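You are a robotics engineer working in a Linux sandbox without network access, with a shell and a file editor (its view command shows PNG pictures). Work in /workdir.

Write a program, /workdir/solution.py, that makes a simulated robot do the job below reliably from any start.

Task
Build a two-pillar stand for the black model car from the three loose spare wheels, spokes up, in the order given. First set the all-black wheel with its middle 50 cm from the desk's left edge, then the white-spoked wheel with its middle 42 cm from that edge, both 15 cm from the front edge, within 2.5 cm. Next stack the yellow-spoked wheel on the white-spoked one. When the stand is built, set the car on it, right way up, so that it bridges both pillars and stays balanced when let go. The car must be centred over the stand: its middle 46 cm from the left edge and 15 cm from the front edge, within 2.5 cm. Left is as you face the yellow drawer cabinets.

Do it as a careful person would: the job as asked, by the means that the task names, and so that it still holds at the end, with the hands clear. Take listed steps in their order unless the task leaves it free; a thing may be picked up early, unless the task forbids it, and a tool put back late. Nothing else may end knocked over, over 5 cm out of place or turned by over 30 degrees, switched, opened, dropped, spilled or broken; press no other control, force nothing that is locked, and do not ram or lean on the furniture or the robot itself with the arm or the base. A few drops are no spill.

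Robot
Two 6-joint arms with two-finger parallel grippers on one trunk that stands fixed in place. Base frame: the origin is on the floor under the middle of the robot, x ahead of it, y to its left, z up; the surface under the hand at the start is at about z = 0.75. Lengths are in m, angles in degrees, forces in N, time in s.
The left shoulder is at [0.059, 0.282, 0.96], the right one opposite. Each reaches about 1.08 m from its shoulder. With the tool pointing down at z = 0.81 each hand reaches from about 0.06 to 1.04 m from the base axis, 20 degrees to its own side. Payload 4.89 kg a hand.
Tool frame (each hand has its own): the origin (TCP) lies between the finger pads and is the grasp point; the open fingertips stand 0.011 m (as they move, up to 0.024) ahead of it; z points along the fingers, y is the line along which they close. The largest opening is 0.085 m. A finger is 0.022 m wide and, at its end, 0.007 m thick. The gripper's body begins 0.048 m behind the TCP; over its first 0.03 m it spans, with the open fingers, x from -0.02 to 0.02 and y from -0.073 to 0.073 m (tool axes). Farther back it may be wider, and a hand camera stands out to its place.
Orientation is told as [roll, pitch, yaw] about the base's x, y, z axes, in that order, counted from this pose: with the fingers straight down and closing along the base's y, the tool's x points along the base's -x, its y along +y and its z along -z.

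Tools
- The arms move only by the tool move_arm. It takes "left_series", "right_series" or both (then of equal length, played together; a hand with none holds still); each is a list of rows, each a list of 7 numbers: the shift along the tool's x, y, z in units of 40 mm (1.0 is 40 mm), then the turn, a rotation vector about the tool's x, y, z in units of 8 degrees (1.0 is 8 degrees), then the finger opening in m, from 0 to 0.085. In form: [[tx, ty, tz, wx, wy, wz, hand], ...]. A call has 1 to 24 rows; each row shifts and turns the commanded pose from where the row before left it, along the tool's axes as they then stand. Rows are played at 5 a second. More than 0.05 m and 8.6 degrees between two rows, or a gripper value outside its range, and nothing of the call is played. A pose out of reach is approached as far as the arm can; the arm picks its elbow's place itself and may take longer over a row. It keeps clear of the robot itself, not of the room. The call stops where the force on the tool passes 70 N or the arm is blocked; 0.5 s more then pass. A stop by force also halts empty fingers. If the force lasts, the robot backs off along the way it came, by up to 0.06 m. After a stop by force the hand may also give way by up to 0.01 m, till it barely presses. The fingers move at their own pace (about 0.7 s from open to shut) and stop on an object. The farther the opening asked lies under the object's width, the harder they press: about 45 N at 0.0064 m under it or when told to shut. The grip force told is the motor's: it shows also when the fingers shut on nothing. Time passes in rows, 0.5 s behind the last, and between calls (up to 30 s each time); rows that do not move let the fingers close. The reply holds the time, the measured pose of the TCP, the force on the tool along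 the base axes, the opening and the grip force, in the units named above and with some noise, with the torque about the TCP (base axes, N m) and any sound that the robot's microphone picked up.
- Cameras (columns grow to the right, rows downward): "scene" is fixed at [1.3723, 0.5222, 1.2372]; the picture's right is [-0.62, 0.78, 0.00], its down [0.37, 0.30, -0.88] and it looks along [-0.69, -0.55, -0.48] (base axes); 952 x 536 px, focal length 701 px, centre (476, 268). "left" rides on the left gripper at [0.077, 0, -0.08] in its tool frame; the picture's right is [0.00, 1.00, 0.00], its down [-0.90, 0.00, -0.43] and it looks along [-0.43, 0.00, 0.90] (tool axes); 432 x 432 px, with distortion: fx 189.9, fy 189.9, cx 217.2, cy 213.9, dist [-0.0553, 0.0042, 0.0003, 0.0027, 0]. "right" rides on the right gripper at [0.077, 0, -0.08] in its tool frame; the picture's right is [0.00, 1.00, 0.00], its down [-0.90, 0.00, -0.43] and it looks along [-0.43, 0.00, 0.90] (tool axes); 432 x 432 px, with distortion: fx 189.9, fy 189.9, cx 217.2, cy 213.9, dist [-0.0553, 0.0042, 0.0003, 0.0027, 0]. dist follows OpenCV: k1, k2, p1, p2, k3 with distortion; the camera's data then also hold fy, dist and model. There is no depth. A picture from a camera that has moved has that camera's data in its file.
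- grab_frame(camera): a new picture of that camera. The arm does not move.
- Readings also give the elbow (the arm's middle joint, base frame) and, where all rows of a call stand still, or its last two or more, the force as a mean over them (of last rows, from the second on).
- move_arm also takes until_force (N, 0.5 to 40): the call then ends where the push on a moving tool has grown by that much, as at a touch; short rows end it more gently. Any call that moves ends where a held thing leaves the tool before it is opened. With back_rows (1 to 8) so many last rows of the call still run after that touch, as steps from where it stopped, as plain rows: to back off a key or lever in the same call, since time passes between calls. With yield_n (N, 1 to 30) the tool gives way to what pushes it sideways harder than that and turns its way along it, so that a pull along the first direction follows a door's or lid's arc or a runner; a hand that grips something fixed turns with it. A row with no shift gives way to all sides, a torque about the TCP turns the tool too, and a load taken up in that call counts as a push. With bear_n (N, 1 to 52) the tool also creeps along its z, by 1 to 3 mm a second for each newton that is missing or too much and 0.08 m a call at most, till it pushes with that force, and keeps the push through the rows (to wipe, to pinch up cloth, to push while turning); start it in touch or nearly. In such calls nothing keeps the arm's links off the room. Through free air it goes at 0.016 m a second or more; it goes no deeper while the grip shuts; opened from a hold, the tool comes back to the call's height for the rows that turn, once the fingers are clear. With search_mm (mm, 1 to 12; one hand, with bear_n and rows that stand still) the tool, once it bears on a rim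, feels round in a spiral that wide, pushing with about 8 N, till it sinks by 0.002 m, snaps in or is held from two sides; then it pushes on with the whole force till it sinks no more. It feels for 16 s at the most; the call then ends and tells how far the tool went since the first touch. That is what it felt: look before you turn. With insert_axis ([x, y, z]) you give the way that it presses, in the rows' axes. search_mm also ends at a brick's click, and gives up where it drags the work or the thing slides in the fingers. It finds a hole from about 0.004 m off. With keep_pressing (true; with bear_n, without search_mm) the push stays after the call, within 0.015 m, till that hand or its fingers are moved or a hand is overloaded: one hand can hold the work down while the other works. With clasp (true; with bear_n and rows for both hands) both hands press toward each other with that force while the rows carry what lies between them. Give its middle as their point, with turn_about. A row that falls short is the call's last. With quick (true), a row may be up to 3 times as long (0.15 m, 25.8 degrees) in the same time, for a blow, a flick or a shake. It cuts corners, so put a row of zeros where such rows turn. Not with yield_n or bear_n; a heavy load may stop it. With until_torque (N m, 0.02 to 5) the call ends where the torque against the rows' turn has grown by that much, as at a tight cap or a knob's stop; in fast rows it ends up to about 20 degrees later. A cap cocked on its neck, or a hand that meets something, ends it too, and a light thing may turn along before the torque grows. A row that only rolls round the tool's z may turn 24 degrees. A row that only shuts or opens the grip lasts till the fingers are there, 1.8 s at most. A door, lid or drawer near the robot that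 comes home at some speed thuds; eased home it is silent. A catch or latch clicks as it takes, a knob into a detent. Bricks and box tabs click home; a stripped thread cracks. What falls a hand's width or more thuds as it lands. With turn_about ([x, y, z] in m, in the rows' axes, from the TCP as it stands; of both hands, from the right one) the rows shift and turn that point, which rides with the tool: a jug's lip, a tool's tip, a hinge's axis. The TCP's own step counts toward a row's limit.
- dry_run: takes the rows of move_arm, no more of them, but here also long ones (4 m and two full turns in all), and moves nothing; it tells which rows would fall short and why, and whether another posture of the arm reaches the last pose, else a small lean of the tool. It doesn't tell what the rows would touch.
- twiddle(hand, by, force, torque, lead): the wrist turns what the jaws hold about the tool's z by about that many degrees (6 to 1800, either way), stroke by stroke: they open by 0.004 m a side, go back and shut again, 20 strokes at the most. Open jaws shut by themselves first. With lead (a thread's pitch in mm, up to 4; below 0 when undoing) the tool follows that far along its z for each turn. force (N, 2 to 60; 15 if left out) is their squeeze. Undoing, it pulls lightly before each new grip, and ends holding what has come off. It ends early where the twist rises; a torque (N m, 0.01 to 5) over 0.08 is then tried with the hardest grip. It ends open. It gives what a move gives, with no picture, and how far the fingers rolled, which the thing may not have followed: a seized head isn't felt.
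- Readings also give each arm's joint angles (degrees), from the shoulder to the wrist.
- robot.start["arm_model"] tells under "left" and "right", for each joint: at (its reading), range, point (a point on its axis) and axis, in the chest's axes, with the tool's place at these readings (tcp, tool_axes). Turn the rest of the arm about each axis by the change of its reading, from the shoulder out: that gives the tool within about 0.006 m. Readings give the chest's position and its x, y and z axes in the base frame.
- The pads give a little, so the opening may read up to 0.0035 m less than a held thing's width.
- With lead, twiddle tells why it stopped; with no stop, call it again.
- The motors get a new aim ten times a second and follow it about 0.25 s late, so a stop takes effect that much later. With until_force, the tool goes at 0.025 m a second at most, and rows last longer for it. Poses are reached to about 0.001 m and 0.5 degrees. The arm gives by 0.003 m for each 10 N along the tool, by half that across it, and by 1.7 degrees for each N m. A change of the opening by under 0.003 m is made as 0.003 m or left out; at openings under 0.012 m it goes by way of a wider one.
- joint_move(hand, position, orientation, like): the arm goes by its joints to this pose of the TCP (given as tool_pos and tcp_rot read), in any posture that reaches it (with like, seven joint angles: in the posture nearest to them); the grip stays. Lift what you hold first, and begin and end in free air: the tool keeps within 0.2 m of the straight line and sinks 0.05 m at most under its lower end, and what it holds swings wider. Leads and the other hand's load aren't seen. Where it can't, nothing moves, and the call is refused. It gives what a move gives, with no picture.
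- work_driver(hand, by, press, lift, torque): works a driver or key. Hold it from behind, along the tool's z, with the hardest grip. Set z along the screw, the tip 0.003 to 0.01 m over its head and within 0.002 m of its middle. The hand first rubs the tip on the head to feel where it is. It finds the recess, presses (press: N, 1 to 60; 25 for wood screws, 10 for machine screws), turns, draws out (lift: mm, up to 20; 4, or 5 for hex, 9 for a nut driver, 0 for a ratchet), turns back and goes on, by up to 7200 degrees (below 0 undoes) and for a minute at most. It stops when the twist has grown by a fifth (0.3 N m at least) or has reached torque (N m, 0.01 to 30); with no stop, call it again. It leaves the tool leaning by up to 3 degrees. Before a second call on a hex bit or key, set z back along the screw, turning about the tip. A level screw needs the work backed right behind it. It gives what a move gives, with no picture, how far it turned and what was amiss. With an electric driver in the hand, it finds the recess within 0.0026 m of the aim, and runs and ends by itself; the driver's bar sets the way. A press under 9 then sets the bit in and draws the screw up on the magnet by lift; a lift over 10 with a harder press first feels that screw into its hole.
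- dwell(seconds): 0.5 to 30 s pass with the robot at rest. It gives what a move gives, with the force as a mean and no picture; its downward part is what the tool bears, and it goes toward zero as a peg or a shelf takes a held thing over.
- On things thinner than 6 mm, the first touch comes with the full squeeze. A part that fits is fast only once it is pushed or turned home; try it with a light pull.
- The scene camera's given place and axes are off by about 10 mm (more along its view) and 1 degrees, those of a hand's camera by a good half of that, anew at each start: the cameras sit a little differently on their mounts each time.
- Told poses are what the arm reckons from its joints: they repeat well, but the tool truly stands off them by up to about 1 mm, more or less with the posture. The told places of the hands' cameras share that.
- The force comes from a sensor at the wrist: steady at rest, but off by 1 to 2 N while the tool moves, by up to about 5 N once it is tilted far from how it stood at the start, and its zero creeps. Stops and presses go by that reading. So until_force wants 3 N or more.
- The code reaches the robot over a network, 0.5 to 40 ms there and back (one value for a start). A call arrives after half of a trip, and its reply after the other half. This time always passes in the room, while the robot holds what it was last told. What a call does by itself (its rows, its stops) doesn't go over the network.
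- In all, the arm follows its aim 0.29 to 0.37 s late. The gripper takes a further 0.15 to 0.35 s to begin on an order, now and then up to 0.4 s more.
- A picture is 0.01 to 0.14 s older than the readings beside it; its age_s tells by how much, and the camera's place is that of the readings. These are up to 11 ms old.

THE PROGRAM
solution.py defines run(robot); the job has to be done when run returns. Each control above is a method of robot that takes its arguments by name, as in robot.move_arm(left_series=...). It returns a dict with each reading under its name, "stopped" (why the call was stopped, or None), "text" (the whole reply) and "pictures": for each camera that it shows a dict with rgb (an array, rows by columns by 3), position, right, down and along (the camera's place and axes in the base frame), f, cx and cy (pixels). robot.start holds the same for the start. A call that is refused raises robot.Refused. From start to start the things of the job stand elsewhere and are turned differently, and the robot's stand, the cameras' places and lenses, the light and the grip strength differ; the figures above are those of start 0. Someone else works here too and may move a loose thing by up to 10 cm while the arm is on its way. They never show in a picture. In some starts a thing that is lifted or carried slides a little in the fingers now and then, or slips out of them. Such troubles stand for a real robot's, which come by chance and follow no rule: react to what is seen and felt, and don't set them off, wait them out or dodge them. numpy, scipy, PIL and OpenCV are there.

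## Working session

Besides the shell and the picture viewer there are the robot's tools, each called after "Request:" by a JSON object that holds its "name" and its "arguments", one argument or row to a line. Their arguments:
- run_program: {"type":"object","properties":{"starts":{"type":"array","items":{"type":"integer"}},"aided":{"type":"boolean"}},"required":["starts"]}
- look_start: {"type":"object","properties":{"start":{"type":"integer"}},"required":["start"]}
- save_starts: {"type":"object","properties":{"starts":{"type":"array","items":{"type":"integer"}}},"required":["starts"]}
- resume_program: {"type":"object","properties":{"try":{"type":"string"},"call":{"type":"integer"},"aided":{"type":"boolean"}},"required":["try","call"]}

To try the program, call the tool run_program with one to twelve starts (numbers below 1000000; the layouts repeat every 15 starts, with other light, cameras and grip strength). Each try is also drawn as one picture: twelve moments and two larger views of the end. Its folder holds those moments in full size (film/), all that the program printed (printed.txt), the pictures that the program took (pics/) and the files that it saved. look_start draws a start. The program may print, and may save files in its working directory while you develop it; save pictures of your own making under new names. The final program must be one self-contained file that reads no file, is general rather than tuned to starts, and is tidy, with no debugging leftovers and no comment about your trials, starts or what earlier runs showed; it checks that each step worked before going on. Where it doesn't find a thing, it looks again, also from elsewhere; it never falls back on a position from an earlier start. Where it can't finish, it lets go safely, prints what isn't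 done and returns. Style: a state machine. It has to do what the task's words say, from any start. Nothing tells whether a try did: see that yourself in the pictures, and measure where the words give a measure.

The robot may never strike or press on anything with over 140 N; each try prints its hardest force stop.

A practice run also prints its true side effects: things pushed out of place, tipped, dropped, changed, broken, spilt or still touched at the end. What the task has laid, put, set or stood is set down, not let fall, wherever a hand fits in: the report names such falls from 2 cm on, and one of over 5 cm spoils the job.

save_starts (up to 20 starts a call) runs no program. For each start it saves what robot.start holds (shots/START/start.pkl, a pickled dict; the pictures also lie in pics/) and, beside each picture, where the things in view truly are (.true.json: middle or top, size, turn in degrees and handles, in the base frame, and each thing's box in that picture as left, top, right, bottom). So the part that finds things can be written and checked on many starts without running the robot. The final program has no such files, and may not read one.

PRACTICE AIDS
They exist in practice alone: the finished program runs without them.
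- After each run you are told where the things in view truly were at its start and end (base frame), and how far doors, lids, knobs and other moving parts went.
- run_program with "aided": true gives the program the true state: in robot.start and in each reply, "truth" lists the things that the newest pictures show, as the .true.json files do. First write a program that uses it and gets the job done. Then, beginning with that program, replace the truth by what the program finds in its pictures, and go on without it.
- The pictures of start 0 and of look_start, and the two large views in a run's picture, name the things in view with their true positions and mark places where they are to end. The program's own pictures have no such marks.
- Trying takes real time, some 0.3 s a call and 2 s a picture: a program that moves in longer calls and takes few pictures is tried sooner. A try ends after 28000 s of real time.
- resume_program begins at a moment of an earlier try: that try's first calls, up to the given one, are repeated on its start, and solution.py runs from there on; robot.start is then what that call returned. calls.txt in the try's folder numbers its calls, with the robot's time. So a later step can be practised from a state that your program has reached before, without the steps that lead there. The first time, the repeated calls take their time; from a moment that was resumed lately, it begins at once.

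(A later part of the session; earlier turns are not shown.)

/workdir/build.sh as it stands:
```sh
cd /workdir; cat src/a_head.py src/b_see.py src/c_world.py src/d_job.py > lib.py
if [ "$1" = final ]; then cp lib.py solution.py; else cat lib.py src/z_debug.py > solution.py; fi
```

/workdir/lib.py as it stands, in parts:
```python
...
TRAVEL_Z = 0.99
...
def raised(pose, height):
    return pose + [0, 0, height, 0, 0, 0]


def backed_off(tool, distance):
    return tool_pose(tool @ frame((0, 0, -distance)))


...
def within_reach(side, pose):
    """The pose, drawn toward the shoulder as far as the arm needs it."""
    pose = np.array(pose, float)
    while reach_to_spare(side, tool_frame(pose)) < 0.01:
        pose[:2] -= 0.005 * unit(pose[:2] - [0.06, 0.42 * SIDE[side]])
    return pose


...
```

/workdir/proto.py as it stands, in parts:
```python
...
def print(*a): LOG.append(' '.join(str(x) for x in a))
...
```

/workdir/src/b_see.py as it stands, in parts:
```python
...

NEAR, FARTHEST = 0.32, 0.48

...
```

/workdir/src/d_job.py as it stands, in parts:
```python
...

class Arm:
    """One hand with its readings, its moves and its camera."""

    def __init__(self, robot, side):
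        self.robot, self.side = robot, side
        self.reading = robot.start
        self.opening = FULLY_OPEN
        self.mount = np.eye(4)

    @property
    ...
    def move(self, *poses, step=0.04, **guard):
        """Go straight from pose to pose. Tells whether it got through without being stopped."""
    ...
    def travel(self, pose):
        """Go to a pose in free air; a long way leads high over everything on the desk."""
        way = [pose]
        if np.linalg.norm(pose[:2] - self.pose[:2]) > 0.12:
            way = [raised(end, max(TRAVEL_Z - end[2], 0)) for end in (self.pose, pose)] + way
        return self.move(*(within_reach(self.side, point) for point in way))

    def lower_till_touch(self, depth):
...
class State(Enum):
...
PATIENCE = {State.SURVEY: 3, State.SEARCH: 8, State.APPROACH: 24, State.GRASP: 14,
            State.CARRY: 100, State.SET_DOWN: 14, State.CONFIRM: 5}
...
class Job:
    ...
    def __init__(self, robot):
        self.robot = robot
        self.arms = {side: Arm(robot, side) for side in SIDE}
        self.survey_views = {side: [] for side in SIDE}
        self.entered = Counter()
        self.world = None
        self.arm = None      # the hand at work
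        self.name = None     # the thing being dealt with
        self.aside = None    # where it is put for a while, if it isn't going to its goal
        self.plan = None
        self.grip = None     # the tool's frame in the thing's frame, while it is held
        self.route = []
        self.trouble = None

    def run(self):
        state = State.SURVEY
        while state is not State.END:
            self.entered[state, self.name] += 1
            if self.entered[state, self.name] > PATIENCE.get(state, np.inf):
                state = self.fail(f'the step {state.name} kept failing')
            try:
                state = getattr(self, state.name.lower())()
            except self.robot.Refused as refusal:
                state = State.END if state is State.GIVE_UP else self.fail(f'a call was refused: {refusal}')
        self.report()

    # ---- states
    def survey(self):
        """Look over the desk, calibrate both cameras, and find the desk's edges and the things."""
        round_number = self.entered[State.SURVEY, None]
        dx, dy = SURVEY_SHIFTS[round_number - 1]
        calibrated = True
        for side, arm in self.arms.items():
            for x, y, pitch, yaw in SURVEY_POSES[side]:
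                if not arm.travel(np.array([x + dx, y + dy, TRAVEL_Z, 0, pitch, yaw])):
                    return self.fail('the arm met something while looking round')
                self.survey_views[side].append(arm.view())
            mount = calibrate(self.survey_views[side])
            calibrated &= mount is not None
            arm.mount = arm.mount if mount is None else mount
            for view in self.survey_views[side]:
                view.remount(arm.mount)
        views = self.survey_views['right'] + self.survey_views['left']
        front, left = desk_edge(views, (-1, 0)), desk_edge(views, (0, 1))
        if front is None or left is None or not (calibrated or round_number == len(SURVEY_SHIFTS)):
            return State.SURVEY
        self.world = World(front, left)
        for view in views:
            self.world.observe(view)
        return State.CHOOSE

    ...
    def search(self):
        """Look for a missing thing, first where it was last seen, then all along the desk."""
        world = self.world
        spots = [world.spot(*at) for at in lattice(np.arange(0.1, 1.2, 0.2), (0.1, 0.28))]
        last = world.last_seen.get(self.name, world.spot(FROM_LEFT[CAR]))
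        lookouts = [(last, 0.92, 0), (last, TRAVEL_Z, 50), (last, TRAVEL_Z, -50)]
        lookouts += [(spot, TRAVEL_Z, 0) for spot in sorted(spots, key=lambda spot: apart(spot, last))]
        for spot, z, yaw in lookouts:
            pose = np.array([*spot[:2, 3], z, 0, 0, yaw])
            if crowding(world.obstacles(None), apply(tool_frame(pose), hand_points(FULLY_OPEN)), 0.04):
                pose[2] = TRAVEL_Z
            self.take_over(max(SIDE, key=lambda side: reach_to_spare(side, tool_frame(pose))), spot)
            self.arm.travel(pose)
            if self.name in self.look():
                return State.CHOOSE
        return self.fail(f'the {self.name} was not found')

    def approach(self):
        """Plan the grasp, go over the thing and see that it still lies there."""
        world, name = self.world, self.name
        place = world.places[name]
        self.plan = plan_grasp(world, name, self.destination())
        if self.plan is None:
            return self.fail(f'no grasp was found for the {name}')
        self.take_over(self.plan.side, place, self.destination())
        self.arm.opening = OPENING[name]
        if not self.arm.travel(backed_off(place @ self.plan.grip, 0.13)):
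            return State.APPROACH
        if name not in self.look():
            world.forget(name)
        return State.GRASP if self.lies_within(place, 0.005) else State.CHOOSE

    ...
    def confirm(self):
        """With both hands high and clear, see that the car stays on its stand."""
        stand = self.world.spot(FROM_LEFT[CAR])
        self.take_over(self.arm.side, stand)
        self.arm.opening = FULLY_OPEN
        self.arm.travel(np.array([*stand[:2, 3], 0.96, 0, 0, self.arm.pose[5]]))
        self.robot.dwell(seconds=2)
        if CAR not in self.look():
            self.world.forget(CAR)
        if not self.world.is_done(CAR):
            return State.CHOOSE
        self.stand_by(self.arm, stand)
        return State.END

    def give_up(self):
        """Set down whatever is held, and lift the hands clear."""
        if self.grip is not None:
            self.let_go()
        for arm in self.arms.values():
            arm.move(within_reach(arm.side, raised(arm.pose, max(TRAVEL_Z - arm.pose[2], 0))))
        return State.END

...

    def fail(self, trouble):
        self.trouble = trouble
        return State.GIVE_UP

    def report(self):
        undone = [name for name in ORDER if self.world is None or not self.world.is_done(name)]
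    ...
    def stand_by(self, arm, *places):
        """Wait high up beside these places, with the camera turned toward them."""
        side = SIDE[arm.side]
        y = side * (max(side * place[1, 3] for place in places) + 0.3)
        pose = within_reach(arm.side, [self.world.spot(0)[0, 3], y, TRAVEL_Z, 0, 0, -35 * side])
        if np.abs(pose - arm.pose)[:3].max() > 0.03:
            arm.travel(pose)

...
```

Request:
{"name": "run_program", "arguments": {
  "starts": [105,106,110]
}}

```text
start 105: the program ran to its end; ended at 158 s after 119 calls; force stops 0; side effects: none; picture: runs/005_start105/film.png
truly, at the start (base frame, m): black wheel middle [0.818, -0.066, 0.767], turned 174.0 degrees; desk front strip top [0.755, -0.3, 0.75], turned -90.0 degrees; white spoked wheel middle [0.917, -0.02, 0.76], turned -90.0 degrees; yellow spoked wheel middle [0.917, 0.36, 0.76], turned -90.0 degrees; model car chassis middle [0.855, -0.339, 0.782], turned 0.0 degrees; rear left car wheel middle [0.806, -0.258, 0.773], turned to 0.0 degrees (shut 0.0, open 360.0); front left car wheel middle [0.806, -0.406, 0.773], turned to 0.0 degrees (shut 0.0, open 360.0); rear right car wheel middle [0.904, -0.258, 0.773], turned to 0.0 degrees (shut 0.0, open 360.0)
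truly, at the end (base frame, m): black wheel middle [0.771, 0.15, 0.767], turned 178.0 degrees; desk front strip top [0.755, -0.3, 0.75], turned -90.0 degrees; white spoked wheel middle [0.77, 0.229, 0.76], turned -90.0 degrees; model car chassis middle [0.771, 0.182, 0.811], turned 0.0 degrees; sealed label carton middle [0.817, 0.457, 0.765], turned -90.0 degrees; bind plug middle [0.958, -0.164, 0.767], turned -78.0 degrees; rear right car wheel middle [0.82, 0.264, 0.808], turned to -2.5 degrees (shut 0.0, open 360.0); bind loop middle [0.976, -0.162, 0.783]; rear left car wheel middle [0.722, 0.263, 0.808], turned to -0.2 degrees (shut 0.0, open 360.0); receiver middle [0.941, -0.167, 0.757], turned -78.0 degrees; front left car wheel middle [0.722, 0.116, 0.797], turned to -0.5 degrees (shut 0.0, open 360.0); front right car wheel middle [0.82, 0.116, 0.797], turned to -2.4 degrees (shut 0.0, open 360.0); steering servo middle [0.953, -0.206, 0.757], turned -68.0 degrees; throttle lead middle [0.997, -0.155, 0.775]; servo lead middle [0.977, -0.184, 0.761]; throttle trigger middle [1.019, -0.307, 0.871], turned to 0.0 degrees (shut 0.0, open 22.0)
truly, parts that move: rear left car wheel turns from 0 (shut) to 360 (open) degrees: 0 at the start, -0.8 to 0 on the way, -0.2 at the end; front left car wheel turns from 0 (shut) to 360 (open) degrees: 0 at the start, -0.7 to 0 on the way, -0.5 at the end; rear right car wheel turns from 0 (shut) to 360 (open) degrees: 0 at the start, -2.5 to 0 on the way, -2.5 at the end; charge current dial turns from -60 (shut) to 60 (open) degrees: -0 at the start, -0 to -0 on the way, -0 at the end; charger start key slides from 0 (shut) to 2 (open) mm: -0 at the start, -0 to -0 on the way, -0 at the end; load test key slides from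 0 (shut) to 2 (open) mm: -0 at the start, -0 to -0 on the way, -0 at the end; brake knob turns from -120 (shut) to 120 (open) degrees: -0 at the start, -0 to -0 on the way, -0 at the end; steering trim knob turns from -120 (shut) to 120 (open) degrees: -0 at the start, -0 to -0 on the way, -0 at the end
Done: the stand is built and the car rests on it.
agra1 aset1 wgra1 wset1 ygra1 yset1 cgra1 cset1

start 106: the program ran to its end; ended at 156 s after 114 calls; force stops 0; side effects: none; picture: runs/005_start106/film.png
truly, at the start (base frame, m): black wheel middle [0.749, -0.082, 0.767], turned -126.0 degrees; desk front strip top [0.705, -0.35, 0.75], turned -90.0 degrees; white spoked wheel middle [0.878, -0.07, 0.76], turned -90.0 degrees; yellow spoked wheel middle [0.872, 0.303, 0.76], turned 38.0 degrees; model car chassis middle [0.781, -0.304, 0.782], turned 0.0 degrees; rear left car wheel middle [0.732, -0.223, 0.773], turned to 0.0 degrees (shut 0.0, open 360.0); front left car wheel middle [0.732, -0.371, 0.773], turned to 0.0 degrees (shut 0.0, open 360.0); rear right car wheel middle [0.83, -0.223, 0.773], turned to 0.0 degrees (shut 0.0, open 360.0); front right car wheel middle [0.83, -0.371, 0.773], turned to 0.0 degrees (shut 0.0, open 360.0); sealed label carton middle [0.778, 0.407, 0.765], turned -90.0 degrees; bind plug middle [0.908, -0.214, 0.767], turned -78.0 degrees; receiver middle [0.891, -0.217, 0.757], turned -78.0 degrees; bind loop middle [0.926, -0.212, 0.783]; steering servo middle [0.903, -0.256, 0.757], turned -68.0 degrees; servo lead middle [0.927, -0.234, 0.761]
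truly, at the end (base frame, m): black wheel middle [0.721, 0.1, 0.767], turned -125.0 degrees; desk front strip top [0.705, -0.35, 0.75], turned -90.0 degrees; white spoked wheel middle [0.719, 0.18, 0.76], turned -90.0 degrees; yellow spoked wheel middle [0.72, 0.181, 0.78], turned 38.0 degrees; model car chassis middle [0.721, 0.133, 0.811], turned 1.0 degrees; sealed label carton middle [0.778, 0.407, 0.765], turned -90.0 degrees; rear right car wheel middle [0.769, 0.215, 0.808], turned to -3.5 degrees (shut 0.0, open 360.0); rear left car wheel middle [0.671, 0.213, 0.808], turned to -1.6 degrees (shut 0.0, open 360.0); bind plug middle [0.908, -0.214, 0.767], turned -78.0 degrees; bind loop middle [0.926, -0.212, 0.783]; front left car wheel middle [0.673, 0.066, 0.797], turned to -0.9 degrees (shut 0.0, open 360.0); receiver middle [0.891, -0.217, 0.757], turned -78.0 degrees; front right car wheel middle [0.771, 0.067, 0.797], turned to 1.3 degrees (shut 0.0, open 360.0); steering servo middle [0.903, -0.256, 0.757], turned -68.0 degrees; throttle lead middle [0.947, -0.205, 0.775]; servo lead middle [0.927, -0.234, 0.761]
truly, parts that move: rear left car wheel turns from 0 (shut) to 360 (open) degrees: 0 at the start, -1.6 to 0 on the way, -1.6 at the end; front left car wheel turns from 0 (shut) to 360 (open) degrees: 0 at the start, -0.9 to 0 on the way, -0.9 at the end; rear right car wheel turns from 0 (shut) to 360 (open) degrees: 0 at the start, -3.5 to 0 on the way, -3.5 at the end; front right car wheel turns from 0 (shut) to 360 (open) degrees: 0 at the start, 0 to 1.3 on the way, 1.3 at the end; charge current dial turns from -60 (shut) to 60 (open) degrees: -0 at the start, -0 to -0 on the way, -0 at the end; charger start key slides from 0 (shut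) to 2 (open) mm: -0 at the start, -0 to -0 on the way, -0 at the end; throttle trigger turns from 0 (shut) to 22 (open) degrees: 0 at the start, 0 to 0 on the way, 0 at the end; steering trim knob turns from -120 (shut) to 120 (open) degrees: -0 at the start, -0 to -0 on the way, -0 at the end
Done: the stand is built and the car rests on it.
agra1 aset1 wgra1 wset1 ygra1 yset1 cgra1 cset1

start 110: the program ran to its end; ended at 160 s after 122 calls; force stops 0; side effects: none; picture: runs/005_start110/film.png
truly, at the start (base frame, m): black wheel middle [0.746, -0.1, 0.767], turned -90.0 degrees; desk front strip top [0.705, -0.35, 0.75], turned -90.0 degrees; white spoked wheel middle [0.833, -0.08, 0.76], turned -139.0 degrees; yellow spoked wheel middle [0.811, 0.204, 0.76], turned 101.0 degrees; model car chassis middle [0.776, -0.307, 0.782], turned 0.0 degrees; rear left car wheel middle [0.727, -0.226, 0.773], turned to 0.0 degrees (shut 0.0, open 360.0); sealed label carton middle [0.756, 0.407, 0.765], turned -90.0 degrees; green pack lead middle [0.885, 0.175, 0.753]; front left car wheel middle [0.727, -0.374, 0.773], turned to 0.0 degrees (shut 0.0, open 360.0); rear right car wheel middle [0.825, -0.226, 0.773], turned to 0.0 degrees (shut 0.0, open 360.0); green label pack middle [0.885, 0.08, 0.758], turned -90.0 degrees; gold pack lead middle [0.94, 0.175, 0.753]; gold label pack middle [0.94, 0.08, 0.758], turned -90.0 degrees; front right car wheel middle [0.825, -0.374, 0.773], turned to 0.0 degrees (shut 0.0, open 360.0); receiver middle [0.891, -0.217, 0.757], turned -78.0 degrees
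truly, at the end (base frame, m): black wheel middle [0.721, 0.099, 0.767], turned -90.0 degrees; desk front strip top [0.705, -0.35, 0.75], turned -90.0 degrees; white spoked wheel middle [0.719, 0.18, 0.76], turned -139.0 degrees; model car chassis middle [0.72, 0.13, 0.811], turned 1.0 degrees; sealed label carton middle [0.756, 0.407, 0.765], turned -90.0 degrees; rear right car wheel middle [0.768, 0.212, 0.808], turned to 0.2 degrees (shut 0.0, open 360.0); rear left car wheel middle [0.67, 0.21, 0.808], turned to -0.2 degrees (shut 0.0, open 360.0); front left car wheel middle [0.672, 0.063, 0.797], turned to -0.2 degrees (shut 0.0, open 360.0); receiver middle [0.891, -0.217, 0.757], turned -78.0 degrees; front right car wheel middle [0.77, 0.064, 0.797], turned to 2.5 degrees (shut 0.0, open 360.0); steering servo middle [0.903, -0.256, 0.757], turned -68.0 degrees; throttle lead middle [0.947, -0.205, 0.775]; servo lead middle [0.927, -0.234, 0.761]; steering trim knob middle [0.939, -0.388, 0.929], turned to -0.0 degrees (shut -120.0, open 120.0); steering rate knob middle [0.927, -0.407, 0.919], turned to -0.0 degrees (shut -120.0, open 120.0); throttle trigger middle [0.969, -0.357, 0.871], turned to 0.0 degrees (shut 0.0, open 22.0)
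truly, parts that move: rear left car wheel turns from 0 (shut) to 360 (open) degrees: 0 at the start, -0.2 to 0 on the way, -0.2 at the end; front left car wheel turns from 0 (shut) to 360 (open) degrees: 0 at the start, -0.2 to 0.1 on the way, -0.2 at the end; rear right car wheel turns from 0 (shut) to 360 (open) degrees: 0 at the start, 0 to 0.2 on the way, 0.2 at the end; front right car wheel turns from 0 (shut) to 360 (open) degrees: 0 at the start, 0 to 2.5 on the way, 2.5 at the end; charge current dial turns from -60 (shut) to 60 (open) degrees: -0 at the start, -0 to -0 on the way, -0 at the end; charger start key slides from 0 (shut) to 2 (open) mm: -0 at the start, -0 to -0 on the way, -0 at the end; steering trim knob turns from -120 (shut) to 120 (open) degrees: -0 at the start, -0 to -0 on the way, -0 at the end; steering rate knob turns from -120 (shut) to 120 (open) degrees: -0 at the start, -0 to -0 on the way, -0 at the end
Done: the stand is built and the car rests on it.
agra1 aset1 wgra1 wset1 ygra2 yset1 cgra1 cset1
```

View /workdir/runs/005_start110/film.png

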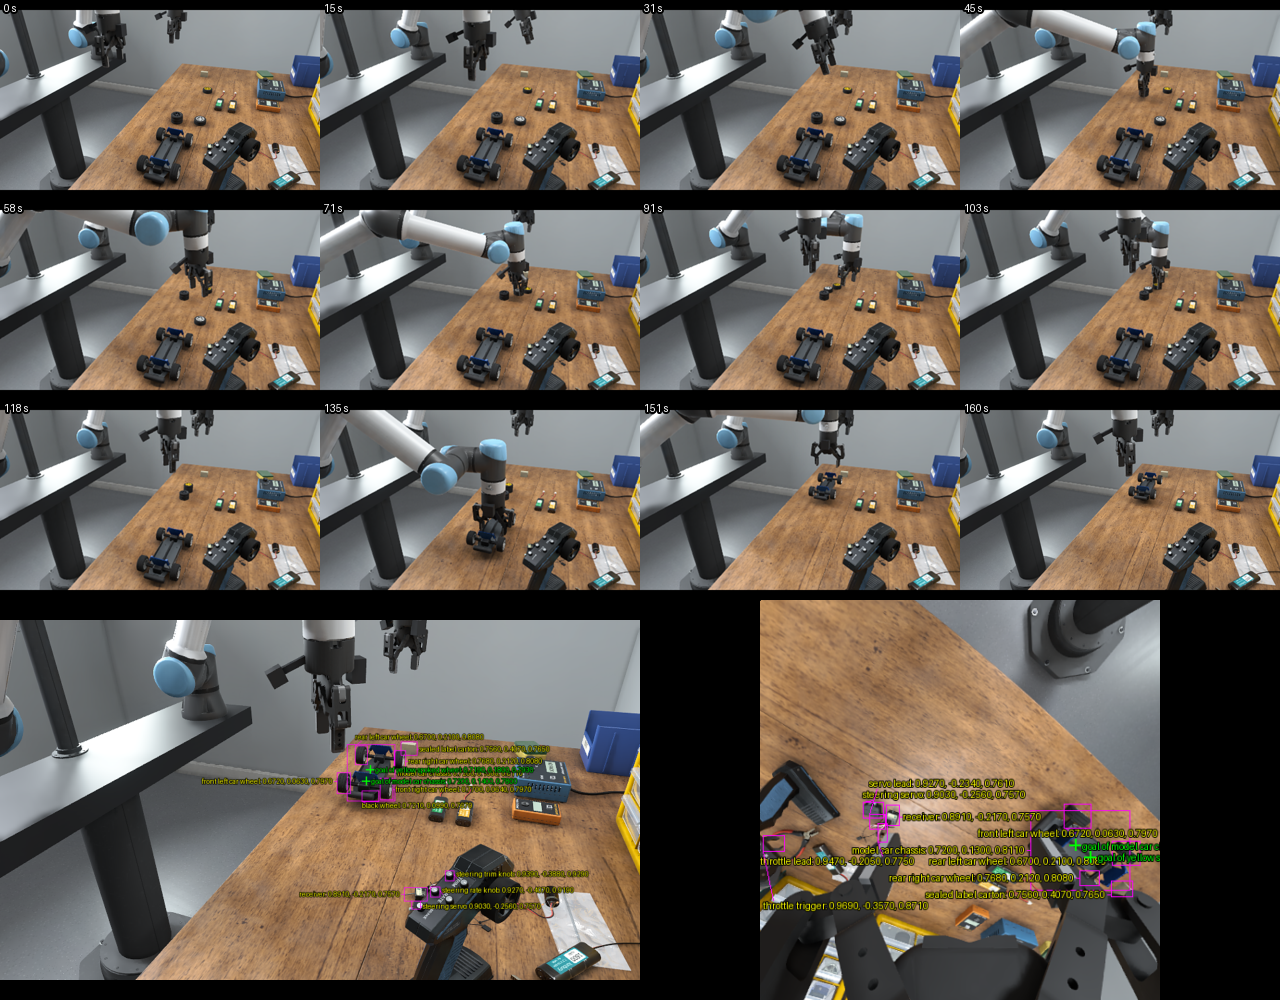

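```bash
cd /workdir && ls runs/005_start110; awk '/APPROACH yello/{f=1} f' runs/005_start110/log.txt | cut -c1-150 | sed 's/ 0\./ ./g; s/(0\./(./g; s/,0\./,./g' | head -95
```

```text
calls.txt
film
film.png
log.pkl
log.txt
pics
printed.txt
solution.py
>> APPROACH yello 
   mv r 12 [0.72, -0.121, .99, .1, -0.1, 35.3] w .0705 F [0.5, -0.4, .1] t 84.1 
   mv l 12 [0.811, .204, .904, .1, .0, -30.2] w .0705 F [-0.1, -0.1, .5] t 87.5 
   see 25 a*(.720,.100,.750 t0 h0) w*(.719,.180,.750 t0 h0) y*(.811,.204,.750 t0 h0) c(.776,-0.301,.750 t0 h0)
<< GRASP cpu .3
>> GRASP yello 
   mv l 3 [0.811, .204, .834, .0, .1, -29.7] w .0705 F [-0.4, .1, .6] t 89.0 
   see 26 a*(.720,.100,.750 t0 h0) w*(.719,.180,.750 t0 h0) y*(.811,.204,.750 t0 h0) c(.776,-0.301,.750 t0 h0)
   mv l 5 [0.811, .204, .812, .0, .1, -30.2] w .0705 F [0.2, .2, .5] t 90.8 
   see 27 a*(.720,.100,.750 t0 h0) w*(.719,.180,.750 t0 h0) y*(.751,.235,.750 t0 h0) c(.776,-0.301,.750 t0 h0)
<< LET_GO cpu .4
>> LET_GO yello 
   mv l 1 [0.811, .204, .812, .0, .1, -30.2] w .0705 F [-0.2, .2, .8] t 91.9 
   mv l 4 [0.811, .204, .86, .0, .1, -30.2] w .0705 F [-0.4, .6, -0.1] t 93.3 
   mv l 2 [0.811, .204, .91, .0, .1, -30.2] w .0705 F [0.2, .1, -0.4] t 94.3 
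   see 28 a*(.720,.100,.750 t0 h0) w*(.719,.180,.750 t0 h0) y*(.751,.235,.750 t0 h0) c(.776,-0.301,.750 t0 h0)
<< CHOOSE cpu .1
>> CHOOSE yello 
<< APPROACH cpu .0
>> APPROACH yello 
   mv l 9 [0.752, .235, .905, -0.1, -0.2, 30.0] w .0705 F [0.0, .0, .6] t 97.1 
   see 29 a*(.720,.100,.750 t0 h0) w*(.719,.180,.750 t0 h0) y*(.751,.235,.750 t0 h0) c(.776,-0.301,.750 t0 h0)
<< GRASP cpu .3
>> GRASP yello 
   mv l 3 [0.751, .234, .834, .1, .0, 29.9] w .0705 F [-0.2, -0.5, .7] t 98.4 
   see 30 a*(.720,.100,.750 t0 h0) w*(.719,.180,.750 t0 h0) y*(.751,.235,.750 t0 h0) c(.776,-0.301,.750 t0 h0)
   mv l 5 [0.751, .236, .812, .0, .0, 29.9] w .0705 F [0.0, -0.1, 1.1] t 100.2 
   see 31 a*(.720,.099,.750 t0 h0) w*(.719,.180,.750 t0 h0) y*(.751,.235,.750 t0 h0) c(.776,-0.301,.750 t0 h0)
   mv l 8 [0.751, .235, .775, .1, .1, 30.4] w .0705 F [0.3, .5, .2] t 102.6 
   see 32 a*(.721,.100,.750 t0 h0) w*(.719,.180,.750 t0 h0) y*(.751,.235,.750 t0 h0) c(.776,-0.301,.750 t0 h0)
   mv l 1 [0.751, .235, .775, .1, .1, 30.4] w .0461 F [0.3, .6, 1.0] t 104.2 
<< CARRY cpu .4
>> CARRY yello 
   mv l 7 [0.719, .18, .81, .1, .1, 30.4] w .0461 F [0.0, .3, -0.6] t 106.6 
   see 33 a*(.720,.100,.750 t0 h0) w(.719,.180,.750 t0 h0) yH(.719,.180,.784 t0 h0) c(.776,-0.301,.750 t0 h0)
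<< SET_DOWN cpu .5
>> SET_DOWN yello 
   mv l 1 [0.72, .18, .81, .1, .1, 30.4] w .0461 F [-0.1, .3, -0.3] t 107.6 
   mv l 12 [0.72, .18, .795, .1, .1, 30.4] w .0461 F [0.3, .0, 1.1] t 109.9 stopped in row 9 (left hand): the force on the tool changed by as mu
   see 34 a*(.720,.100,.750 t0 h0) w(.719,.180,.750 t0 h0) yH(.719,.180,.770 t0 h0) c(.776,-0.301,.750 t0 h0)
<< LET_GO cpu .2
>> LET_GO yello 
   mv l 1 [0.72, .18, .795, .1, .1, 30.4] w .0708 F [0.1, .2, .5] t 111.5 
   mv l 5 [0.719, .18, .86, .1, .1, 30.4] w .0708 F [-0.4, -0.7, -0.4] t 113.1 
   mv l 2 [0.72, .18, .91, .0, .0, 30.4] w .0708 F [0.1, .6, -0.6] t 114.1 
   see 35 a*(.720,.100,.750 t0 h0) w(.719,.180,.750 t0 h0) y*(.719,.179,.770 t0 h0) c(.776,-0.301,.750 t0 h0)
<< CHOOSE cpu .1
>> CHOOSE yello 
<< APPROACH cpu .0
>> APPROACH car 
   mv l 13 [0.72, .44, .99, -0.1, .2, -35.4] w .0708 F [0.0, -0.1, -0.1] t 117.6 
   mv r 21 [0.776, -0.3, .9, -0.1, .1, -89.9] w .0853 F [-0.1, -1.1, .7] t 123.0 
   see 36 a(.720,.100,.750 t0 h0) w(.719,.180,.750 t0 h0) y(.719,.179,.770 t0 h0) c*(.776,-0.300,.750 t0 h-0)
<< GRASP cpu .2
>> GRASP car 
   mv r 3 [0.777, -0.3, .83, -0.1, .1, -90.0] w .0853 F [1.1, -0.5, .7] t 124.3 
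   see 37 a(.720,.100,.750 t0 h0) w(.719,.180,.750 t0 h0) y(.719,.179,.770 t0 h0) c*(.776,-0.300,.750 t0 h0)
   mv r 5 [0.776, -0.3, .808, .1, -0.3, -90.0] w .0853 F [0.2, -1.3, .8] t 126.1 
   see 38 a(.720,.100,.750 t0 h0) w(.719,.180,.750 t0 h0) y(.719,.179,.770 t0 h0) c*(.776,-0.300,.750 t0 h0)
   mv r 8 [0.777, -0.299, .769, -0.1, .2, -90.0] w .0853 F [0.4, -0.6, .7] t 128.4 
   see 39 a(.720,.100,.750 t0 h0) w(.719,.180,.750 t0 h0) y(.719,.179,.770 t0 h0) c*(.776,-0.300,.750 t0 h0)
   mv r 1 [0.776, -0.299, .769, -0.2, .2, -90.0] w .0676 F [1.4, -0.8, .4] t 129.8 
<< CARRY cpu .3
>> CARRY car 
   mv r 9 [0.763, -0.204, .789, .1, .9, -89.5] w .0676 F [0.8, -1.1, -2.9] t 135.1 
   see 40 a(.720,.100,.750 t0 h0) w(.719,.180,.750 t0 h0) y(.719,.179,.770 t0 h0) cH(.764,-0.203,.770 t2 h1)
   see 41 a(.720,.100,.750 t0 h0) w(.719,.180,.750 t0 h0) y*(.719,.179,.770 t0 h0) cH(.764,-0.203,.770 t2 h1)
<< CARRY cpu 3.2
>> CARRY car 
   mv r 8 [0.75, -0.09, .79, -0.1, 2.6, -89.6] w .0676 F [0.9, -1.2, -2.8] t 137.7 
   see 42 a(.720,.100,.750 t0 h0) w(.719,.180,.750 t0 h0) y(.719,.179,.770 t0 h0) cH(.750,-0.089,.770 t3 h1)
   see 43 a(.720,.100,.750 t0 h0) w(.719,.180,.750 t0 h0) y*(.719,.179,.770 t0 h0) cH(.750,-0.089,.770 t3 h1)
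<< CARRY cpu .3
>> CARRY car 
   mv r 9 [0.735, .025, .807, -0.4, 3.1, -89.6] w .0676 F [0.1, -1.4, -2.5] t 140.6 
   see 44 a(.720,.100,.750 t0 h0) w(.719,.180,.750 t0 h0) y(.719,.179,.770 t0 h0) cH(.735,.026,.787 t4 h0)
   see 45 a(.720,.100,.750 t0 h0) w(.719,.180,.750 t0 h0) y*(.719,.179,.770 t0 h0) cH(.735,.026,.787 t4 h0)
<< CARRY cpu .3
>> CARRY car 
   mv r 8 [0.72, .14, .815, .0, 4.7, -89.7] w .0676 F [0.7, -0.6, -2.3] t 143.2 
   see 46 a(.720,.100,.750 t0 h0) w(.719,.180,.750 t0 h0) y(.719,.179,.770 t0 h0) cH(.721,.142,.796 t5 h0)
   see 47 a(.720,.100,.750 t0 h0) w(.719,.180,.750 t0 h0) y(.719,.179,.770 t0 h0) cH(.721,.142,.796 t5 h0)
<< SET_DOWN cpu .3
>> SET_DOWN car 
   mv r 1 [0.719, .138, .815, -0.2, 3.7, -89.2] w .0676 F [0.5, -0.3, -2.9] t 144.3 
   mv r 14 [0.719, .138, .799, -0.2, 3.7, -89.2] w .0676 F [1.1, -0.7, -0.4] t 147.2 stopped in row 12 (right hand): the force on the tool changed 
   see 48 a(.720,.100,.750 t0 h0) w(.719,.180,.750 t0 h0) y(.719,.179,.770 t0 h0) cH(.719,.140,.780 t4 h1)
<< LET_GO cpu .2
>> LET_GO car 
   mv r 1 [0.719, .138, .799, -0.2, 3.7, -89.2] w .0853 F [1.1, -0.5, .7] t 148.7 
   mv r 5 [0.719, .138, .859, -0.2, 3.7, -89.2] w .0853 F [0.7, -0.3, .5] t 150.3 
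   mv r 2 [0.72, .136, .909, -0.2, 3.3, -89.2] w .0853 F [0.3, -0.7, .1] t 151.3 
   see 49 a(.720,.100,.750 t0 h0) w(.719,.180,.750 t0 h0) y(.719,.179,.770 t0 h0) c*(.719,.140,.779 t5 h1)
<< CHOOSE cpu .2
>> CHOOSE car 
```

```bash
cd /workdir && python - <<'E'
d=open('src/d_job.py').read()
d=d.replace('''class Arm:
''','''class Trouble(Exception):
    """The job can't be carried on."""


class Arm:
''')
d=d.replace('''        """Go to a pose in free air; a long way leads high over everything on the desk."""
        way = [pose]
        if np.linalg.norm(pose[:2] - self.pose[:2]) > 0.12:
            way = [raised(end, max(TRAVEL_Z - end[2], 0)) for end in (self.pose, pose)] + way
        return self.move(*(within_reach(self.side, point) for point in way))
''','''        """Go to a pose in free air; a long or hindered way leads high over everything on the desk."""
        pose = within_reach(self.side, pose)
        if np.linalg.norm(pose[:2] - self.pose[:2]) < 0.12 and self.move(pose):
            return
        if not self.move(self.high_over(self.pose), self.high_over(pose), pose):
            raise Trouble(f'the {self.side} arm met something on its way')

    def high_over(self, pose):
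        return within_reach(self.side, raised(pose, max(TRAVEL_Z - pose[2], 0)))
''')
d=d.replace('''            self.entered[state, self.name] += 1
            if self.entered[state, self.name] > PATIENCE.get(state, np.inf):
                state = self.fail(f'the step {state.name} kept failing')
            try:
                state = getattr(self, state.name.lower())()
            except self.robot.Refused as refusal:
                state = State.END if state is State.GIVE_UP else self.fail(f'a call was refused: {refusal}')
''','''            self.entered[state, self.name] += 1
            try:
                if self.entered[state, self.name] > PATIENCE.get(state, np.inf):
                    raise Trouble(f'the step {state.name} kept failing')
                state = getattr(self, state.name.lower())()
            except (Trouble, self.robot.Refused) as trouble:
                self.trouble = self.trouble or str(trouble)
                state = State.END if state is State.GIVE_UP else State.GIVE_UP
''')
d=d.replace('''                if not arm.travel(np.array([x + dx, y + dy, TRAVEL_Z, 0, pitch, yaw])):
                    return self.fail('the arm met something while looking round')
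''','''                arm.travel([x + dx, y + dy, TRAVEL_Z, 0, pitch, yaw])
''')
d=d.replace("return self.fail(f'the {self.name} was not found')","raise Trouble(f'the {self.name} was not found')")
d=d.replace("return self.fail(f'no grasp was found for the {name}')","raise Trouble(f'no grasp was found for the {name}')")
d=d.replace('''        if not self.arm.travel(backed_off(place @ self.plan.grip, 0.13)):
            return State.APPROACH
''','''        self.arm.travel(backed_off(place @ self.plan.grip, 0.13))
''')
d=d.replace("self.arm.travel(np.array([*stand[:2, 3], 0.96, 0, 0, self.arm.pose[5]]))","self.arm.travel([*stand[:2, 3], 0.96, 0, 0, self.arm.pose[5]])")
d=d.replace("            arm.move(within_reach(arm.side, raised(arm.pose, max(TRAVEL_Z - arm.pose[2], 0))))","            arm.move(arm.high_over(arm.pose))")
d=d.replace('''    def fail(self, trouble):
        self.trouble = trouble
        return State.GIVE_UP

''','')
d=d.replace("        self.arm = None      # the hand at work\n","        self.arm = self.arms['right']    # the hand at work\n")
d=d.replace("for place in places) + 0.3)","for place in places) + 0.28)")
open('src/d_job.py','w').write(d)
b=open('src/b_see.py').read()
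b=b.replace("NEAR, FARTHEST = 0.32, 0.48","NEAR, FARTHEST = 0.32, 0.5")
open('src/b_see.py','w').write(b)
E
sh build.sh; python -c "import lib"; cat > sm.py <<'E'
import sys,glob,re
for d in sorted(glob.glob(f'runs/{sys.argv[1]}_*'),key=lambda s:int(s.split('start')[1])):
    L=open(d+'/log.txt').read().split('\n'); seq=[]; ev=[]
    for l in L:
        if l.startswith('>>'):
            s=l.split()[1]; c={'SURVEY':'V','CHOOSE':' ','SEARCH':'?','APPROACH':'A','GRASP':'G','CARRY':'c','SET_DOWN':'S','LET_GO':'L','CONFIRM':'!','GIVE_UP':'X'}[s]
            if s=='APPROACH': c=l.split()[2][0]+('(aside)' if 'aside' in l else '')+':'
            seq.append(c)
        if 'left the tool' in l: seq.append('<slip>')
        if 'thud' in l: seq.append('<thud>')
    print(d.split('start')[1],''.join(seq))
E
```

```text
(no output)
```

Request:
{"name": "run_program", "arguments": {
  "starts": [107,108,109,111,112,113,114,115,116,117,118,119]
}}

```text
start 107: the program ran to its end; ended at 155 s after 117 calls; force stops 0; side effects: none; picture: runs/006_start107/film.png
truly, at the start (base frame, m): black wheel middle [0.644, -0.034, 0.767], turned 85.0 degrees; desk front strip top [0.655, -0.3, 0.75], turned -90.0 degrees; white spoked wheel middle [0.773, -0.017, 0.76], turned 150.0 degrees; yellow spoked wheel middle [0.752, 0.163, 0.76], turned -99.0 degrees; model car chassis middle [0.691, -0.298, 0.782], turned 0.0 degrees; rear left car wheel middle [0.642, -0.217, 0.773], turned to 0.0 degrees (shut 0.0, open 360.0); rear right car wheel middle [0.74, -0.217, 0.773], turned to 0.0 degrees (shut 0.0, open 360.0); sealed label carton middle [0.66, 0.457, 0.765], turned -90.0 degrees; front left car wheel middle [0.642, -0.365, 0.773], turned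 to 0.0 degrees (shut 0.0, open 360.0); front right car wheel middle [0.74, -0.365, 0.773], turned to 0.0 degrees (shut 0.0, open 360.0); bind plug middle [0.858, -0.164, 0.767], turned -78.0 degrees; green pack plug middle [0.838, 0.28, 0.753], turned 4.0 degrees; receiver middle [0.841, -0.167, 0.757], turned -78.0 degrees; bind loop middle [0.876, -0.162, 0.783]; steering servo middle [0.853, -0.206, 0.757], turned -68.0 degrees; green pack lead middle [0.835, 0.225, 0.753]
truly, at the end (base frame, m): black wheel middle [0.671, 0.151, 0.767], turned 85.0 degrees; desk front strip top [0.655, -0.3, 0.75], turned -90.0 degrees; white spoked wheel middle [0.67, 0.23, 0.76], turned 150.0 degrees; model car chassis middle [0.67, 0.183, 0.812], turned 0.0 degrees; sealed label carton middle [0.66, 0.457, 0.765], turned -90.0 degrees; rear right car wheel middle [0.718, 0.265, 0.808], turned to -1.4 degrees (shut 0.0, open 360.0); rear left car wheel middle [0.62, 0.264, 0.808], turned to -0.3 degrees (shut 0.0, open 360.0); front left car wheel middle [0.621, 0.117, 0.797], turned to -0.4 degrees (shut 0.0, open 360.0); front right car wheel middle [0.719, 0.117, 0.797], turned to 3.1 degrees (shut 0.0, open 360.0); bind plug middle [0.858, -0.164, 0.767], turned -78.0 degrees; bind loop middle [0.876, -0.162, 0.783]; receiver middle [0.841, -0.167, 0.757], turned -78.0 degrees; throttle lead middle [0.897, -0.155, 0.775]; steering servo middle [0.853, -0.206, 0.757], turned -68.0 degrees; servo lead middle [0.877, -0.184, 0.761]; switch box middle [0.908, -0.169, 0.754], turned -74.0 degrees
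truly, parts that move: rear left car wheel turns from 0 (shut) to 360 (open) degrees: 0 at the start, -0.3 to 0 on the way, -0.3 at the end; rear right car wheel turns from 0 (shut) to 360 (open) degrees: 0 at the start, -1.4 to 0 on the way, -1.4 at the end; front left car wheel turns from 0 (shut) to 360 (open) degrees: 0 at the start, -0.4 to 0 on the way, -0.4 at the end; front right car wheel turns from 0 (shut) to 360 (open) degrees: 0 at the start, 0 to 3.1 on the way, 3.1 at the end; charge current dial turns from -60 (shut) to 60 (open) degrees: -0 at the start, -0 to -0 on the way, -0 at the end; charger start key slides from 0 (shut) to 2 (open) mm: -0 at the start, -0 to -0 on the way, -0 at the end; throttle trigger turns from 0 (shut) to 22 (open) degrees: 0 at the start, 0 to 0 on the way, 0 at the end; steering trim knob turns from -120 (shut) to 120 (open) degrees: -0 at the start, -0 to -0 on the way, -0 at the end
Done: the stand is built and the car rests on it.
agra1 aset1 wgra1 wset1 ygra1 yset1 cgra1 cset1

start 108: the program ran to its end; ended at 153 s after 114 calls; force stops 0; side effects: none; picture: runs/006_start108/film.png
truly, at the start (base frame, m): black wheel middle [0.7, -0.147, 0.767], turned 28.0 degrees; desk front strip top [0.705, -0.4, 0.75], turned -90.0 degrees; white spoked wheel middle [0.823, -0.103, 0.76], turned -174.0 degrees; yellow spoked wheel middle [0.808, 0.219, 0.76], turned 89.0 degrees; model car chassis middle [0.731, -0.328, 0.782], turned 0.0 degrees; rear left car wheel middle [0.682, -0.247, 0.773], turned to 0.0 degrees (shut 0.0, open 360.0); rear right car wheel middle [0.78, -0.247, 0.773], turned to 0.0 degrees (shut 0.0, open 360.0); front left car wheel middle [0.682, -0.395,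 0.773], turned to 0.0 degrees (shut 0.0, open 360.0); front right car wheel middle [0.78, -0.395, 0.773], turned to 0.0 degrees (shut 0.0, open 360.0); sealed label carton middle [0.729, 0.357, 0.765], turned -90.0 degrees; bind plug middle [0.908, -0.264, 0.767], turned -78.0 degrees; receiver middle [0.891, -0.267, 0.757], turned -78.0 degrees; bind loop middle [0.926, -0.262, 0.783]; steering servo middle [0.903, -0.306, 0.757], turned -68.0 degrees; servo lead middle [0.927, -0.284, 0.761]; throttle lead middle [0.947, -0.255, 0.775]
truly, at the end (base frame, m): desk front strip top [0.705, -0.4, 0.75], turned -90.0 degrees; white spoked wheel middle [0.72, 0.133, 0.76], turned -174.0 degrees; model car chassis middle [0.722, 0.083, 0.811], turned 1.0 degrees; sealed label carton middle [0.729, 0.357, 0.765], turned -90.0 degrees; rear right car wheel middle [0.77, 0.166, 0.807], turned to -1.5 degrees (shut 0.0, open 360.0); rear left car wheel middle [0.672, 0.164, 0.808], turned to -0.1 degrees (shut 0.0, open 360.0); front left car wheel middle [0.674, 0.016, 0.797], turned to 0.0 degrees (shut 0.0, open 360.0); front right car wheel middle [0.772, 0.018, 0.797], turned to 1.4 degrees (shut 0.0, open 360.0); bind loop middle [0.926, -0.262, 0.783]; receiver middle [0.891, -0.267, 0.757], turned -78.0 degrees; throttle lead middle [0.947, -0.255, 0.775]; steering servo middle [0.903, -0.306, 0.757], turned -68.0 degrees; servo lead middle [0.927, -0.284, 0.761]; switch box middle [0.958, -0.269, 0.754], turned -74.0 degrees; speed controller middle [0.975, -0.204, 0.756], turned -93.0 degrees; green pack plug middle [0.888, 0.18, 0.753], turned 4.0 degrees
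truly, parts that move: rear left car wheel turns from 0 (shut) to 360 (open) degrees: 0 at the start, -0.1 to 0 on the way, -0.1 at the end; rear right car wheel turns from 0 (shut) to 360 (open) degrees: 0 at the start, -1.5 to 0 on the way, -1.5 at the end; front left car wheel turns from 0 (shut) to 360 (open) degrees: 0 at the start, 0 to 0.1 on the way, 0 at the end; front right car wheel turns from 0 (shut) to 360 (open) degrees: 0 at the start, 0 to 1.4 on the way, 1.4 at the end; charge current dial turns from -60 (shut) to 60 (open) degrees: -0 at the start, -0 to -0 on the way, -0 at the end; charger start key slides from 0 (shut) to 2 (open) mm: -0 at the start, -0 to -0 on the way, -0 at the end; throttle trigger turns from 0 (shut) to 22 (open) degrees: 0 at the start, 0 to 0 on the way, 0 at the end; transmitter power switch slides from 0 (shut) to 5 (open) mm: 0 at the start, 0 to 0 on the way, 0 at the end
Done: the stand is built and the car rests on it.
agra1 aset1 wgra1 wset1 ygra1 yset1 cgra1 cset1

start 109: the program ran to its end; ended at 168 s after 125 calls; force stops 0; side effects: none; picture: runs/006_start109/film.png
truly, at the start (base frame, m): black wheel middle [0.703, -0.05, 0.767], turned -90.0 degrees; desk front strip top [0.705, -0.3, 0.75], turned -90.0 degrees; white spoked wheel middle [0.799, -0.03, 0.76], turned -144.0 degrees; yellow spoked wheel middle [0.817, 0.232, 0.76], turned 76.0 degrees; model car chassis middle [0.719, -0.259, 0.782], turned 0.0 degrees; rear left car wheel middle [0.67, -0.178, 0.773], turned to 0.0 degrees (shut 0.0, open 360.0); front left car wheel middle [0.67, -0.326, 0.773], turned to 0.0 degrees (shut 0.0, open 360.0); rear right car wheel middle [0.768, -0.178, 0.773], turned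 to 0.0 degrees (shut 0.0, open 360.0); front right car wheel middle [0.768, -0.326, 0.773], turned to 0.0 degrees (shut 0.0, open 360.0); sealed label carton middle [0.713, 0.457, 0.765], turned -90.0 degrees; steering trim knob middle [0.939, -0.338, 0.929], turned to -0.0 degrees (shut -120.0, open 120.0); steering rate knob middle [0.927, -0.357, 0.919], turned to -0.0 degrees (shut -120.0, open 120.0); brake knob middle [0.916, -0.376, 0.909], turned to -0.0 degrees (shut -120.0, open 120.0); throttle trim knob middle [0.956, -0.348, 0.929], turned to -0.0 degrees (shut -120.0, open 120.0); throttle rate knob middle [0.944, -0.367, 0.919], turned to -0.0 degrees (shut -120.0, open 120.0); green pack lead middle [0.885, 0.225, 0.753]
truly, at the end (base frame, m): black wheel middle [0.721, 0.148, 0.767], turned -90.0 degrees; desk front strip top [0.705, -0.3, 0.75], turned -90.0 degrees; white spoked wheel middle [0.72, 0.23, 0.76], turned -144.0 degrees; yellow spoked wheel middle [0.719, 0.229, 0.78], turned 75.0 degrees; model car chassis middle [0.723, 0.178, 0.811], turned 2.0 degrees; sealed label carton middle [0.713, 0.457, 0.765], turned -90.0 degrees; rear right car wheel middle [0.769, 0.261, 0.807], turned to -0.7 degrees (shut 0.0, open 360.0); rear left car wheel middle [0.671, 0.258, 0.808], turned to -0.2 degrees (shut 0.0, open 360.0); front left car wheel middle [0.676, 0.11, 0.797], turned to 0.5 degrees (shut 0.0, open 360.0); front right car wheel middle [0.774, 0.113, 0.797], turned to 1.9 degrees (shut 0.0, open 360.0); bind plug middle [0.908, -0.164, 0.767], turned -78.0 degrees; bind loop middle [0.926, -0.162, 0.783]; receiver middle [0.891, -0.167, 0.757], turned -78.0 degrees; steering servo middle [0.903, -0.206, 0.757], turned -68.0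 degrees; throttle lead middle [0.947, -0.155, 0.775]; servo lead middle [0.927, -0.184, 0.761]
truly, parts that move: rear left car wheel turns from 0 (shut) to 360 (open) degrees: 0 at the start, -0.2 to 0 on the way, -0.2 at the end; front left car wheel turns from 0 (shut) to 360 (open) degrees: 0 at the start, 0 to 0.5 on the way, 0.5 at the end; rear right car wheel turns from 0 (shut) to 360 (open) degrees: 0 at the start, -0.7 to 0 on the way, -0.7 at the end; front right car wheel turns from 0 (shut) to 360 (open) degrees: 0 at the start, -0.1 to 1.9 on the way, 1.9 at the end; steering trim knob turns from -120 (shut) to 120 (open) degrees: -0 at the start, -0 to -0 on the way, -0 at the end; steering rate knob turns from -120 (shut) to 120 (open) degrees: -0 at the start, -0 to -0 on the way, -0 at the end; brake knob turns from -120 (shut) to 120 (open) degrees: -0 at the start, -0 to -0 on the way, -0 at the end; throttle trim knob turns from -120 (shut) to 120 (open) degrees: -0 at the start, -0 to -0 on the way, -0 at the end
Done: the stand is built and the car rests on it.
agra1 aset1 wgra1 wset1 ygra2 yset1 cgra1 cset1

start 111: the program ran to its end; ended at 156 s after 114 calls; force stops 0; side effects: none; picture: runs/006_start111/film.png
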